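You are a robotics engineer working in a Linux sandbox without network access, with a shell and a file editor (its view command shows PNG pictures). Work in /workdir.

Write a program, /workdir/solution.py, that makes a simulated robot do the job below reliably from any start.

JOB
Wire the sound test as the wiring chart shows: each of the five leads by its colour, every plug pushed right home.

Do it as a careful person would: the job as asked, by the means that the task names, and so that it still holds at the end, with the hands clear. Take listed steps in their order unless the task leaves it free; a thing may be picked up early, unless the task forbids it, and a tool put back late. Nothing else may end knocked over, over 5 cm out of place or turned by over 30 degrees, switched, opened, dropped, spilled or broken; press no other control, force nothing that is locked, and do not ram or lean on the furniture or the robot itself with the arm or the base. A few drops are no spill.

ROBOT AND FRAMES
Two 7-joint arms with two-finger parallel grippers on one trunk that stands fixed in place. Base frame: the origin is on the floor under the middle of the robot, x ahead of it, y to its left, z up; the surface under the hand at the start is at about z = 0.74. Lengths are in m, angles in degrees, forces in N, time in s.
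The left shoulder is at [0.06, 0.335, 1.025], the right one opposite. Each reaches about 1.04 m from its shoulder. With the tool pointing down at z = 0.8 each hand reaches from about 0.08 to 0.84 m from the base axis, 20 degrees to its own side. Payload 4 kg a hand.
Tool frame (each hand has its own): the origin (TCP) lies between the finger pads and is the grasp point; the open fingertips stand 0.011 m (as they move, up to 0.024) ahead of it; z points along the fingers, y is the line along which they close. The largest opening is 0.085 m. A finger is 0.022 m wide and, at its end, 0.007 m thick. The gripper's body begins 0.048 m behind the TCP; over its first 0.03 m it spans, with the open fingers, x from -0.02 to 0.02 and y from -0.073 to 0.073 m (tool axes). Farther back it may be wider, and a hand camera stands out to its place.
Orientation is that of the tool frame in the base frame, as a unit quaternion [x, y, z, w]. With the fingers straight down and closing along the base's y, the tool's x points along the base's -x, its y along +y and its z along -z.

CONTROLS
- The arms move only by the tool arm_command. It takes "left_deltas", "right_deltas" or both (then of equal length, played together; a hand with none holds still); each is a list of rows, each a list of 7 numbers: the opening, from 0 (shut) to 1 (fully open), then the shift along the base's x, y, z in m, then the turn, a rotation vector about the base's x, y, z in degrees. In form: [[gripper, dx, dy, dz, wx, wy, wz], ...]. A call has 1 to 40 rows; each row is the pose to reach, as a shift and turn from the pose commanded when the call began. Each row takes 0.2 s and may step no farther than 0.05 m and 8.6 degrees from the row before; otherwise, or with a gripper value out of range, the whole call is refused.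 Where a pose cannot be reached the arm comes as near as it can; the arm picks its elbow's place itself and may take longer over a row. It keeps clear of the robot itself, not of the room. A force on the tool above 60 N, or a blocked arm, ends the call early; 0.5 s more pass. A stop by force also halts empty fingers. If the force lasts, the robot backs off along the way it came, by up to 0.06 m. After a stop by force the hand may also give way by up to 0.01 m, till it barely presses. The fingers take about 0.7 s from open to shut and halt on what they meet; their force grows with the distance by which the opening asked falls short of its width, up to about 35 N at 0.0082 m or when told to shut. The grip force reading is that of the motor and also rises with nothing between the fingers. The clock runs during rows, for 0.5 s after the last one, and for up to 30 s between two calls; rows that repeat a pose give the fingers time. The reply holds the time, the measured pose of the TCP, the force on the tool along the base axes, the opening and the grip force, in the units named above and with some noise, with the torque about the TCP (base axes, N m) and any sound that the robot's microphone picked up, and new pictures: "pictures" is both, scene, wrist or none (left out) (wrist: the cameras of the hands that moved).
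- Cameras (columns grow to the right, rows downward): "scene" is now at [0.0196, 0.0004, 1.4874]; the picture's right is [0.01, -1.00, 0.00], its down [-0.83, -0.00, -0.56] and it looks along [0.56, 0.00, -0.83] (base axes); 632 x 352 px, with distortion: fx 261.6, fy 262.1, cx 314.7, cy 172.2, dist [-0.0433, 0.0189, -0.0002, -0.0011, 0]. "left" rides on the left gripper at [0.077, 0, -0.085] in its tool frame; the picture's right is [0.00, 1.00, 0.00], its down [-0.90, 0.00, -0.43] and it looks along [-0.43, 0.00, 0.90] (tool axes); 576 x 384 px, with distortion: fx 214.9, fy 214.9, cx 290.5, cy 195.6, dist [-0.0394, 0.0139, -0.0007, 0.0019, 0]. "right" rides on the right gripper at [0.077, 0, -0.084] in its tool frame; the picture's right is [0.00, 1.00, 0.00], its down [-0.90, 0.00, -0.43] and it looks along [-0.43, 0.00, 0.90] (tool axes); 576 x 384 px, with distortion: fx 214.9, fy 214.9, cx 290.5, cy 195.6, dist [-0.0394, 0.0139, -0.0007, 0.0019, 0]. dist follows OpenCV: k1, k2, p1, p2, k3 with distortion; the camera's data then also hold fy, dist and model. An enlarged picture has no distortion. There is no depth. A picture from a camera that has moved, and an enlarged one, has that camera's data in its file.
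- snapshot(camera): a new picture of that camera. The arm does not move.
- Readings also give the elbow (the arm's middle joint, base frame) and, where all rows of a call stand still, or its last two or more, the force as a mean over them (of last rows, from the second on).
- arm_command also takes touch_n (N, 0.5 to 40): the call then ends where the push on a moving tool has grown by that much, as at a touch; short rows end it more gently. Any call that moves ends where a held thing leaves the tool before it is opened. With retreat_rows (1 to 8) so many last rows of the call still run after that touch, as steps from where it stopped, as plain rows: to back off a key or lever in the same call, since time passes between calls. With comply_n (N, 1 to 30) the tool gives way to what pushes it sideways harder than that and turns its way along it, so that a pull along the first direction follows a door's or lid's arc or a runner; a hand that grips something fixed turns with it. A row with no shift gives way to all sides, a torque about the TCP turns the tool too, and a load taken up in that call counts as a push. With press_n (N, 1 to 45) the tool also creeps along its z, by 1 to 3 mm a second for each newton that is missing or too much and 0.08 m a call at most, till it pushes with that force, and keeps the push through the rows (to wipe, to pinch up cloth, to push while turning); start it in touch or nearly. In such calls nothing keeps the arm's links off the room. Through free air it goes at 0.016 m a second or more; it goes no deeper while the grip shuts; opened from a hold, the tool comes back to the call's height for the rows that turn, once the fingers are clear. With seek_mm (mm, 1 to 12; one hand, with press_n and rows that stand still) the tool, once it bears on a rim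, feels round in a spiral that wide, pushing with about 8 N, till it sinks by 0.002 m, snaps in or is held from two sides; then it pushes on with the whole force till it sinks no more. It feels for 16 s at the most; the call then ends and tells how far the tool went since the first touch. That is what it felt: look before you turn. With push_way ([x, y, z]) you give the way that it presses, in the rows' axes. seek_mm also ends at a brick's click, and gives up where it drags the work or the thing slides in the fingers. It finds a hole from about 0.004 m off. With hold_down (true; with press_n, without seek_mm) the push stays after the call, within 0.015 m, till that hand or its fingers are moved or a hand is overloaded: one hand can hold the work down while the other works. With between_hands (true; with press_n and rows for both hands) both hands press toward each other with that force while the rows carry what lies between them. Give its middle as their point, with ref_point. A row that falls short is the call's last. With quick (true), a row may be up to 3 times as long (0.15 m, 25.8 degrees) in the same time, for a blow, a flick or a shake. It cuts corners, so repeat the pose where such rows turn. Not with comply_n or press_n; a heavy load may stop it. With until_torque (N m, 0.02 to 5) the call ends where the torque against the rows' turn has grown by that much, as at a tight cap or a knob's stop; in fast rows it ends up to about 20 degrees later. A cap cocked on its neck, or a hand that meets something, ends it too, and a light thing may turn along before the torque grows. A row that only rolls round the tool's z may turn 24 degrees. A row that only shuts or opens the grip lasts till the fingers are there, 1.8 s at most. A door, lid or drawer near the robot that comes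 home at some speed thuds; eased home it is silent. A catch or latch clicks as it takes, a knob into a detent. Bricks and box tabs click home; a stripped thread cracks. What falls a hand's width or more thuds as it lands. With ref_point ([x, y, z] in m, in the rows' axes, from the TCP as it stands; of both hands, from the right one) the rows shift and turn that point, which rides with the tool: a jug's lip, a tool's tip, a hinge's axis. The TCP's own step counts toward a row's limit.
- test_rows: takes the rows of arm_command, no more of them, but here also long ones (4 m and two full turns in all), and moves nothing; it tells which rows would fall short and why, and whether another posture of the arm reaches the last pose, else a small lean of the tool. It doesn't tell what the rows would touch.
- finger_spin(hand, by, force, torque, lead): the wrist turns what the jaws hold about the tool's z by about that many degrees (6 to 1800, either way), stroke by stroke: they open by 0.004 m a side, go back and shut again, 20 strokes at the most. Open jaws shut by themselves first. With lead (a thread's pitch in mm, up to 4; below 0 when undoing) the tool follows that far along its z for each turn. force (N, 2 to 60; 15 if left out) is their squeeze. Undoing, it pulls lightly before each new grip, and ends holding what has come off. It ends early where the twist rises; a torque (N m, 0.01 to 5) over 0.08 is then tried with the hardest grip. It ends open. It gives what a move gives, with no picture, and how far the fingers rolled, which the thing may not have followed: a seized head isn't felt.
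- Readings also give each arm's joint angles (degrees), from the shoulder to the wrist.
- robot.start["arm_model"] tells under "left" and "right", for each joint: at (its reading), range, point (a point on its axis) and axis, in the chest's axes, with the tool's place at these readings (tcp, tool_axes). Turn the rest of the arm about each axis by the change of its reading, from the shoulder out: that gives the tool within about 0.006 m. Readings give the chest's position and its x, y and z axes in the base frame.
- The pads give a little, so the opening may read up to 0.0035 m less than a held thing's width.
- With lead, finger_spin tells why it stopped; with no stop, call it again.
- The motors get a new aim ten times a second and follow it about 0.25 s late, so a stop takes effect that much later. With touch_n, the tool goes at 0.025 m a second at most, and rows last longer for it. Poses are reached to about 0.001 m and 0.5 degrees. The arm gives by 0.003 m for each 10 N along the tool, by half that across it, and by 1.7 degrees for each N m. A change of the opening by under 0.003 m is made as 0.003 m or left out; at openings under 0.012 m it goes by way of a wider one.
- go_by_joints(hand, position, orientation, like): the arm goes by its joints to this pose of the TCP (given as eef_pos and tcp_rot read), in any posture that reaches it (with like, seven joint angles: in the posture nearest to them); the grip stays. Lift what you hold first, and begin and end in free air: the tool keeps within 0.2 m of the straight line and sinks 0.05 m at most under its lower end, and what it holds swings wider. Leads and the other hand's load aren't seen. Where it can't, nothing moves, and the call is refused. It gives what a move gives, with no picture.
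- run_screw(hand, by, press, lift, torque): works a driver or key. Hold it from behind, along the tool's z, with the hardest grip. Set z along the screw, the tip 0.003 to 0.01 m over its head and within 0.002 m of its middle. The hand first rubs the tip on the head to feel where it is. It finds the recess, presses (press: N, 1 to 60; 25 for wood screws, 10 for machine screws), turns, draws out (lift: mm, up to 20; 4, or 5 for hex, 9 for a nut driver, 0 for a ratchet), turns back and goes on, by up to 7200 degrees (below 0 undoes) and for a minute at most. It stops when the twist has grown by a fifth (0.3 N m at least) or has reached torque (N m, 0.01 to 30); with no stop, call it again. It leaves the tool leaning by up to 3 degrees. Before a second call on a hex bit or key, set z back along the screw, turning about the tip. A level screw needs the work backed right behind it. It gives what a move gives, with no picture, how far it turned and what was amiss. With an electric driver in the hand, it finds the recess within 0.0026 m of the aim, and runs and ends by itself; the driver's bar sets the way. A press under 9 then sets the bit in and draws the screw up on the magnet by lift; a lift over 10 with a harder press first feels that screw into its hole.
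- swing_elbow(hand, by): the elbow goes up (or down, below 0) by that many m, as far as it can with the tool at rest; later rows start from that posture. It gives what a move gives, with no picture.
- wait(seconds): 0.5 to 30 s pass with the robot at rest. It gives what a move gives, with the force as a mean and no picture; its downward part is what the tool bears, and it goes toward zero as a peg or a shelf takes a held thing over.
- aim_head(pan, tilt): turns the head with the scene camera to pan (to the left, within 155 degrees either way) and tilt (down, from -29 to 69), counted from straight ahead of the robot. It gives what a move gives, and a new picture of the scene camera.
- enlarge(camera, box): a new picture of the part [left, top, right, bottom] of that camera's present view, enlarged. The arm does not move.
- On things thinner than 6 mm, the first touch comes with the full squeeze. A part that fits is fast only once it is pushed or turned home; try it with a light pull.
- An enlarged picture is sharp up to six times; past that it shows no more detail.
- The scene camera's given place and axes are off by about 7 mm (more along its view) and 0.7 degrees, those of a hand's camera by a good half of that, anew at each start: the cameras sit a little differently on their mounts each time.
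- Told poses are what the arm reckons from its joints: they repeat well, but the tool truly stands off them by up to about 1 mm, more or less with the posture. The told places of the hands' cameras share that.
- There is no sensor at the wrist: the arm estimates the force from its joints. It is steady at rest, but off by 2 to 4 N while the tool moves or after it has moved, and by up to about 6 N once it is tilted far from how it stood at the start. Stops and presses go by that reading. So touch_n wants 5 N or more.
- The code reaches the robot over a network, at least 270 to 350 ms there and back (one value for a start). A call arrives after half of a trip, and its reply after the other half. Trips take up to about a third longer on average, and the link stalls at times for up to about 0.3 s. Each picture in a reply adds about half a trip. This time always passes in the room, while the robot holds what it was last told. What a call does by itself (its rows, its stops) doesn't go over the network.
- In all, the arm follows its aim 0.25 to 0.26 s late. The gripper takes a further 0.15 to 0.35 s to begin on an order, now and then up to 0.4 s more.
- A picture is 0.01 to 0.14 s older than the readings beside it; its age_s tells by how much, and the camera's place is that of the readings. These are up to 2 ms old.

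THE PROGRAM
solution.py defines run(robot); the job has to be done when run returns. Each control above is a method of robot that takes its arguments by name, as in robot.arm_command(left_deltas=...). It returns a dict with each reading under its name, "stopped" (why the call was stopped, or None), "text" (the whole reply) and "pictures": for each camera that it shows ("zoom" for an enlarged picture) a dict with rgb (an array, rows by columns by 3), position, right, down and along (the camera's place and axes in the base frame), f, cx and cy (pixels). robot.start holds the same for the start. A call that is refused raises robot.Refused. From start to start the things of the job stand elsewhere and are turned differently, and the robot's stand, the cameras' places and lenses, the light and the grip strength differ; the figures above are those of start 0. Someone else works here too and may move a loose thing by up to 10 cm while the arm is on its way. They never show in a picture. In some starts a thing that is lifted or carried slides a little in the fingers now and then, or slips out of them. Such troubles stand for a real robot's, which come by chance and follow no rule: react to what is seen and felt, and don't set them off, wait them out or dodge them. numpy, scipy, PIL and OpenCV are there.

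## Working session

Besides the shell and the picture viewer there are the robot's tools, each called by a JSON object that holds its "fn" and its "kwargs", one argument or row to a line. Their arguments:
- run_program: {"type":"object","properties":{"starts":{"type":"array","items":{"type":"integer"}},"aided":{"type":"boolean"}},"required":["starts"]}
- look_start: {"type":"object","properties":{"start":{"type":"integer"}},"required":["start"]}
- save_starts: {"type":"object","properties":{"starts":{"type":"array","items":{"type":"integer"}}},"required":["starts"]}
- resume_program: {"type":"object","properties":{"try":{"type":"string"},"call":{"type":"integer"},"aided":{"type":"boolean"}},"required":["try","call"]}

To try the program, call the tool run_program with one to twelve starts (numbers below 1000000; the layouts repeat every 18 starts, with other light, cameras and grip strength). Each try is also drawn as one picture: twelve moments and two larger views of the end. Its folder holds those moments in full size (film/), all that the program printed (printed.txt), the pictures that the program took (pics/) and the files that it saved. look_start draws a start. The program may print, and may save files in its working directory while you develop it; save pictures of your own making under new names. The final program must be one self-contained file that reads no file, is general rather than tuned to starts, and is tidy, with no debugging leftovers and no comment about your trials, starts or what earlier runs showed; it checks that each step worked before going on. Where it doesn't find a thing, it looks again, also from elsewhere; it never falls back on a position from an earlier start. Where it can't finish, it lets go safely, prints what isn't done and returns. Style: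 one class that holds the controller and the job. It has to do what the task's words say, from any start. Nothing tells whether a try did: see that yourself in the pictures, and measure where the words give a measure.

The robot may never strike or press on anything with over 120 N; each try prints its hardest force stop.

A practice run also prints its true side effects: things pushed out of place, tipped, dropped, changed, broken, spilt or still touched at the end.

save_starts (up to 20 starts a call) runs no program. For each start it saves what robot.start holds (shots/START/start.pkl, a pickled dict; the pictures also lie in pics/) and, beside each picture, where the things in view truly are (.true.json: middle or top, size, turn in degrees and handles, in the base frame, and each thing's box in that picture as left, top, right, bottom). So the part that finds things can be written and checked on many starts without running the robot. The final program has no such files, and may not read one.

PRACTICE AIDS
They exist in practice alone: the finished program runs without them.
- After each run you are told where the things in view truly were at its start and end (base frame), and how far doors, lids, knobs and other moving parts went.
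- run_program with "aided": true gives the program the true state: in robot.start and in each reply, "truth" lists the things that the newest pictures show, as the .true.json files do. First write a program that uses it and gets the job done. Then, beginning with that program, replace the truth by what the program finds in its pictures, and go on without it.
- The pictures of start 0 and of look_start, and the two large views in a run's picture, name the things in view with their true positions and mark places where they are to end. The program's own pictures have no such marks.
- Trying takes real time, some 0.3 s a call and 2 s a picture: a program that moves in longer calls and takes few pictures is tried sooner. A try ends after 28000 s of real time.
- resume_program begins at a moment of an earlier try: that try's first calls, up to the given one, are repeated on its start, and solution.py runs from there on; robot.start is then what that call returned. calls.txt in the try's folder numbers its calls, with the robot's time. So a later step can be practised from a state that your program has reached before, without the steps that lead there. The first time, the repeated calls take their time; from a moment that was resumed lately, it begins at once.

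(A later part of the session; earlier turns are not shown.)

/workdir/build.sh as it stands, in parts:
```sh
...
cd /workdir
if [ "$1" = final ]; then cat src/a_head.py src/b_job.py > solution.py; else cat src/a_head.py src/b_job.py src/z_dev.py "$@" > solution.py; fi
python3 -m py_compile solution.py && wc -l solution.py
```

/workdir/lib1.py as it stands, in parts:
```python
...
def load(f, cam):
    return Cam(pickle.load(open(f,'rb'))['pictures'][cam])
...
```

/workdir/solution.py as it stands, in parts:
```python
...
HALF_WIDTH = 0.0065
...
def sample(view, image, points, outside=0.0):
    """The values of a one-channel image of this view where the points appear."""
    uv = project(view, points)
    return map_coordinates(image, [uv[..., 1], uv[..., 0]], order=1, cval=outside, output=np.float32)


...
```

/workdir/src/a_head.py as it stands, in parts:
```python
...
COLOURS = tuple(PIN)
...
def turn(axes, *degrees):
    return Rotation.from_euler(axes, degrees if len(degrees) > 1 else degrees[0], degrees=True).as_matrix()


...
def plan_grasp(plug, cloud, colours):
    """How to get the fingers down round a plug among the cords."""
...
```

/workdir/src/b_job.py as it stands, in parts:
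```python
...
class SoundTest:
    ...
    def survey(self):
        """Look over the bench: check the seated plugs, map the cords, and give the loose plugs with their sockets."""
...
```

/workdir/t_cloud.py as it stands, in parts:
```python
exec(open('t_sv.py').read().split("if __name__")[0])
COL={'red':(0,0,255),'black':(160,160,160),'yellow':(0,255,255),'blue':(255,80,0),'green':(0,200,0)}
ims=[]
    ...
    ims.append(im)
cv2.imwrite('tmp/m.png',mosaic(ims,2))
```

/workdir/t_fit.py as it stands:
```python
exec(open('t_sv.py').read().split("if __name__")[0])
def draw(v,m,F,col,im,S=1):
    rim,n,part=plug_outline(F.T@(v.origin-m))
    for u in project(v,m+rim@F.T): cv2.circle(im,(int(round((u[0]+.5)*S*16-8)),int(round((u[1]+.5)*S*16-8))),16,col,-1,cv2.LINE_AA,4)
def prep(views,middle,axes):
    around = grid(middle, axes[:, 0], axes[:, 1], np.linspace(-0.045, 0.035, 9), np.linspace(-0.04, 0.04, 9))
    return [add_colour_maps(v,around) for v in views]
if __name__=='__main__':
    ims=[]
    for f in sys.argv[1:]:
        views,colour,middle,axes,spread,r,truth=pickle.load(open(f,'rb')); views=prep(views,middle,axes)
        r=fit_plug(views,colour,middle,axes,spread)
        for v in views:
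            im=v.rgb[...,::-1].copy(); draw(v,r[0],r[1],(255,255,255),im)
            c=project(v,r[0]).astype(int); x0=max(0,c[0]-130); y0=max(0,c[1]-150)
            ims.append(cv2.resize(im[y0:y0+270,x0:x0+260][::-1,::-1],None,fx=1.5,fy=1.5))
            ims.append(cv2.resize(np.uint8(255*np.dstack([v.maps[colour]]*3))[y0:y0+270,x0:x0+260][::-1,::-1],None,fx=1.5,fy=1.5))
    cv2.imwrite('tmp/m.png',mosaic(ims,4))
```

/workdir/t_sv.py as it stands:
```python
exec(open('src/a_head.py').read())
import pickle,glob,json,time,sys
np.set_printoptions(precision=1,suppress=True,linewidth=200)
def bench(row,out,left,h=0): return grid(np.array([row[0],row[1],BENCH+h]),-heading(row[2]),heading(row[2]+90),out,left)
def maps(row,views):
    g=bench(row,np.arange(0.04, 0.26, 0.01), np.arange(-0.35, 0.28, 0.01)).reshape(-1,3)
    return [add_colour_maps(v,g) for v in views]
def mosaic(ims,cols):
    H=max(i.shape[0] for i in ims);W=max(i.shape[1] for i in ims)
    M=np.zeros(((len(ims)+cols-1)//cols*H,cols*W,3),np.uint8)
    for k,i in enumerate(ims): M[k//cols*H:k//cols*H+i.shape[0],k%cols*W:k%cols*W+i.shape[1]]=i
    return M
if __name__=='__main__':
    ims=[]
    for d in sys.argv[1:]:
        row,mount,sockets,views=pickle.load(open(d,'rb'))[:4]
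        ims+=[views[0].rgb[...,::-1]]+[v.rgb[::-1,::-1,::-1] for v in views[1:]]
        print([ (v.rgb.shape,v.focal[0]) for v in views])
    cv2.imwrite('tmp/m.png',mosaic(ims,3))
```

```bash
cd /workdir && cp solution.py tmp/sol_009.py; cat > t_crop.py <<'E'
exec(open('t_sv.py').read().split("if __name__")[0])
# t_crop.py left_mm width_mm cols files... : head view (or nearest hand with -h) of part of the bench
A=[a for a in sys.argv[1:] if a not in('-h',)]; c,w,cols=float(A[0])/1000,float(A[1])/1000,int(A[2]); ims=[]
for d in A[3:]:
    S=pickle.load(open(d,'rb')); row,views=S[0],S[3]; v=views[(1 if c>0 else 2) if '-h' in sys.argv else 0]
    pts=bench(row,np.arange(-.04,.26,.001),np.arange(c+w/2,c-w/2,-.001),HALF_WIDTH)
    im=np.uint8(np.stack([sample(v,v.rgb[...,k],pts) for k in (2,1,0)],-1)).copy(); cv2.putText(im,d[5:].replace('survey','').replace('.pkl',''),(4,292),0,.45,(255,255,255)); ims.append(im)
cv2.imwrite('tmp/m.png',mosaic(ims,cols))
E
python3 t_crop.py -190 300 5 runs/009_start1/survey{2,3,7,8,9,10,11,12,13,14}.pkl; cp tmp/m.png tmp/m1.png; python3 t_crop.py 180 280 5 -h runs/009_start3/survey{5,10,11,12,13,14,15,16}.pkl; python3 - <<'E'
import cv2,numpy as np
a=cv2.imread('/workdir/tmp/m1.png'); b=cv2.imread('/workdir/tmp/m.png'); b=np.pad(b,((0,0),(0,a.shape[1]-b.shape[1]),(0,0))); cv2.imwrite('/workdir/tmp/m.png',np.vstack([a,b]))
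E
grep loose runs/009_start1/log.txt | sed -n '10,14p'
```

```text
  loose: yellow8(97,-151,44) blue6(78,-67,4) green7(100,-196,-16 COVERED)
  loose: yellow8(90,-154,36) green7(99,-195,-20 COVERED)
  loose: green7(91,-246,-28 COVERED)
  loose: yellow8(77,-262,-36 COVERED) green7(85,-249,-24 COVERED)
  loose: yellow8(81,-258,-36 COVERED) green7(97,-266,-52 COVERED)
```

View /workdir/tmp/m.png

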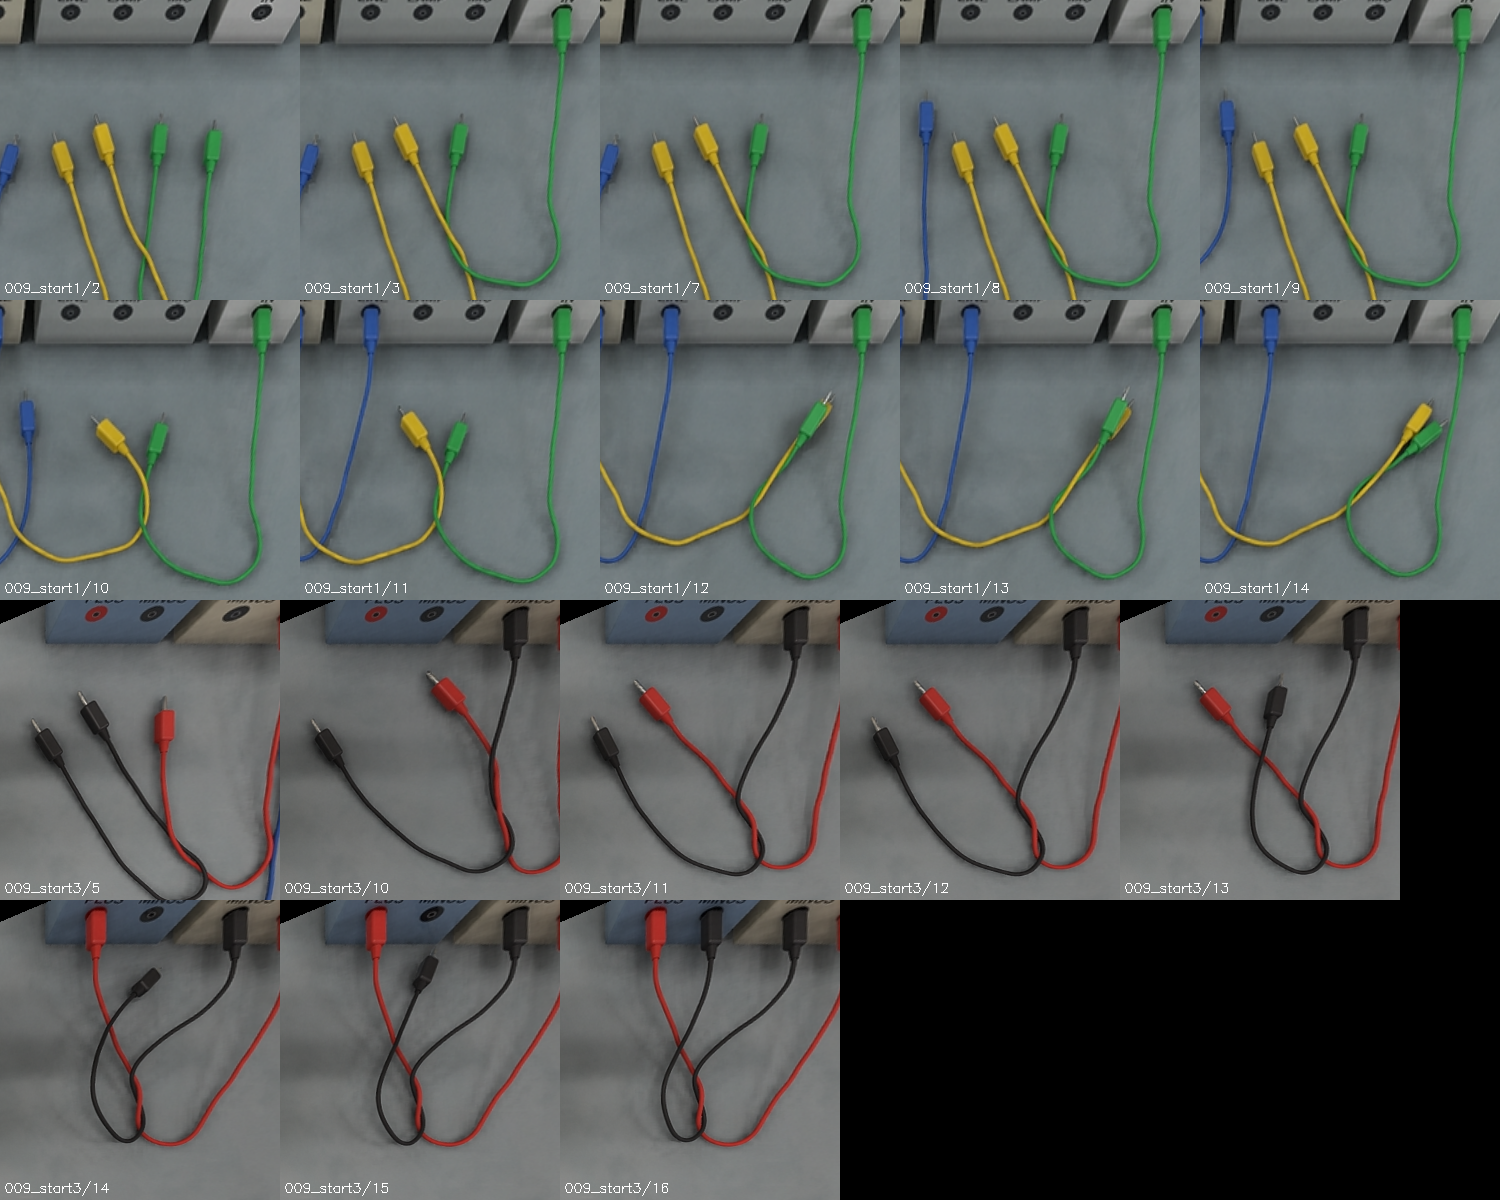

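```bash
cd /workdir && cat > t_job.py <<'E'
exec(open('t_sv.py').read().split("if __name__")[0]); exec(open('src/b_job.py').read())
log=print
def load(f):
    S=pickle.load(open(f,'rb')); j=SoundTest.__new__(SoundTest); j.row,j.mount,j.sockets=S[:3]; j.wired=set(S[4]); j.chart=S[5]
    j.moves,j.failures=[0]*10,[0]*10; V=maps(j.row,S[3]); j.overlook=lambda *a:V; j.views=V
    return j
COL={'red':(0,0,255),'black':(160,160,160),'yellow':(0,255,255),'blue':(255,80,0),'green':(0,200,0)}
def section(j,p,name):
    im=np.zeros((560,330,3),np.uint8); L=(j.cloud-p.middle)@turn('z',p.yaw)*1000
    for (x,y,z),c in sorted(zip(L.tolist(),j.cloud_colours),key=lambda t:t[0][2]):
        if abs(y)<41 and abs(x)<42:
            cv2.circle(im,(int(165-y*4),int(170-x*4)),2,(np.array(COL[COLOURS[c]],float)*min(1,.5+z/60)).tolist(),-1)
            if abs(x+z*.18+2)<13: cv2.circle(im,(int(165-y*4),int(530-z*4)),2,COL[COLOURS[c]],-1)
    cv2.rectangle(im,(165-26,170-60),(165+26,170+60),(255,255,255)); cv2.rectangle(im,(165-26,530-26),(165+26,530+26),(255,255,255))
    cv2.putText(im,name,(4,14),0,.45,(255,255,255)); return im
if __name__=='__main__':
    ims=[]
    for a in sys.argv[1:]:
        f,s=a.split(':'); j=load(f); P=j.survey()
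        for p in P:
            if p.socket==int(s): ims.append(section(j,p,a[5:].replace('survey','').replace('.pkl',''))); print(a,p.middle*1000,p.yaw,{k:(v if v is None else round(float(v)*1000,1)) for k,v in vars(plan_grasp(p,j.cloud,j.cloud_colours)).items()})
    cv2.imwrite('tmp/m.png',mosaic(ims,5))
E
python3 t_job.py runs/009_start1/survey11.pkl:7 runs/009_start3/survey8.pkl:4 runs/009_start4/survey7.pkl:4 runs/009_start3/survey11.pkl:1 runs/009_start1/survey14.pkl:8
```

```text
runs/009_start1/survey11.pkl:7 [ 522.5 -217.7  746.5] -20.0 {'shift': -2.0, 'offset': -2.0, 'gap': 22.0, 'entry': -4.0, 'room': 8.2, 'tips': 4.8, 'over_pin': 0.0}
runs/009_start3/survey8.pkl:4 [ 426.3 -112.8  746.5] -4.0 {'shift': 2.0, 'offset': 2.0, 'gap': 22.0, 'entry': 4.0, 'room': 7.4, 'tips': 4.8, 'over_pin': 0.0}
runs/009_start4/survey7.pkl:4 [484.9 -79.9 746.5] -12.0 {'shift': 2.0, 'offset': -2.0, 'gap': 22.0, 'entry': -3.0, 'room': 8.6, 'tips': 4.8, 'over_pin': 0.0}
runs/009_start3/survey11.pkl:1 [409.8 249.2 746.5] -144.0 {'shift': -2.0, 'offset': 2.0, 'gap': 22.0, 'entry': 10.0, 'room': 1.6, 'tips': 4.8, 'over_pin': 1000.0}
runs/009_start1/survey14.pkl:8 [ 540.5 -280.7  746.5] -36.0 {'shift': 2.0, 'offset': 2.0, 'gap': 22.0, 'entry': 3.0, 'room': 8.8, 'tips': 4.8, 'over_pin': 0.0}
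```

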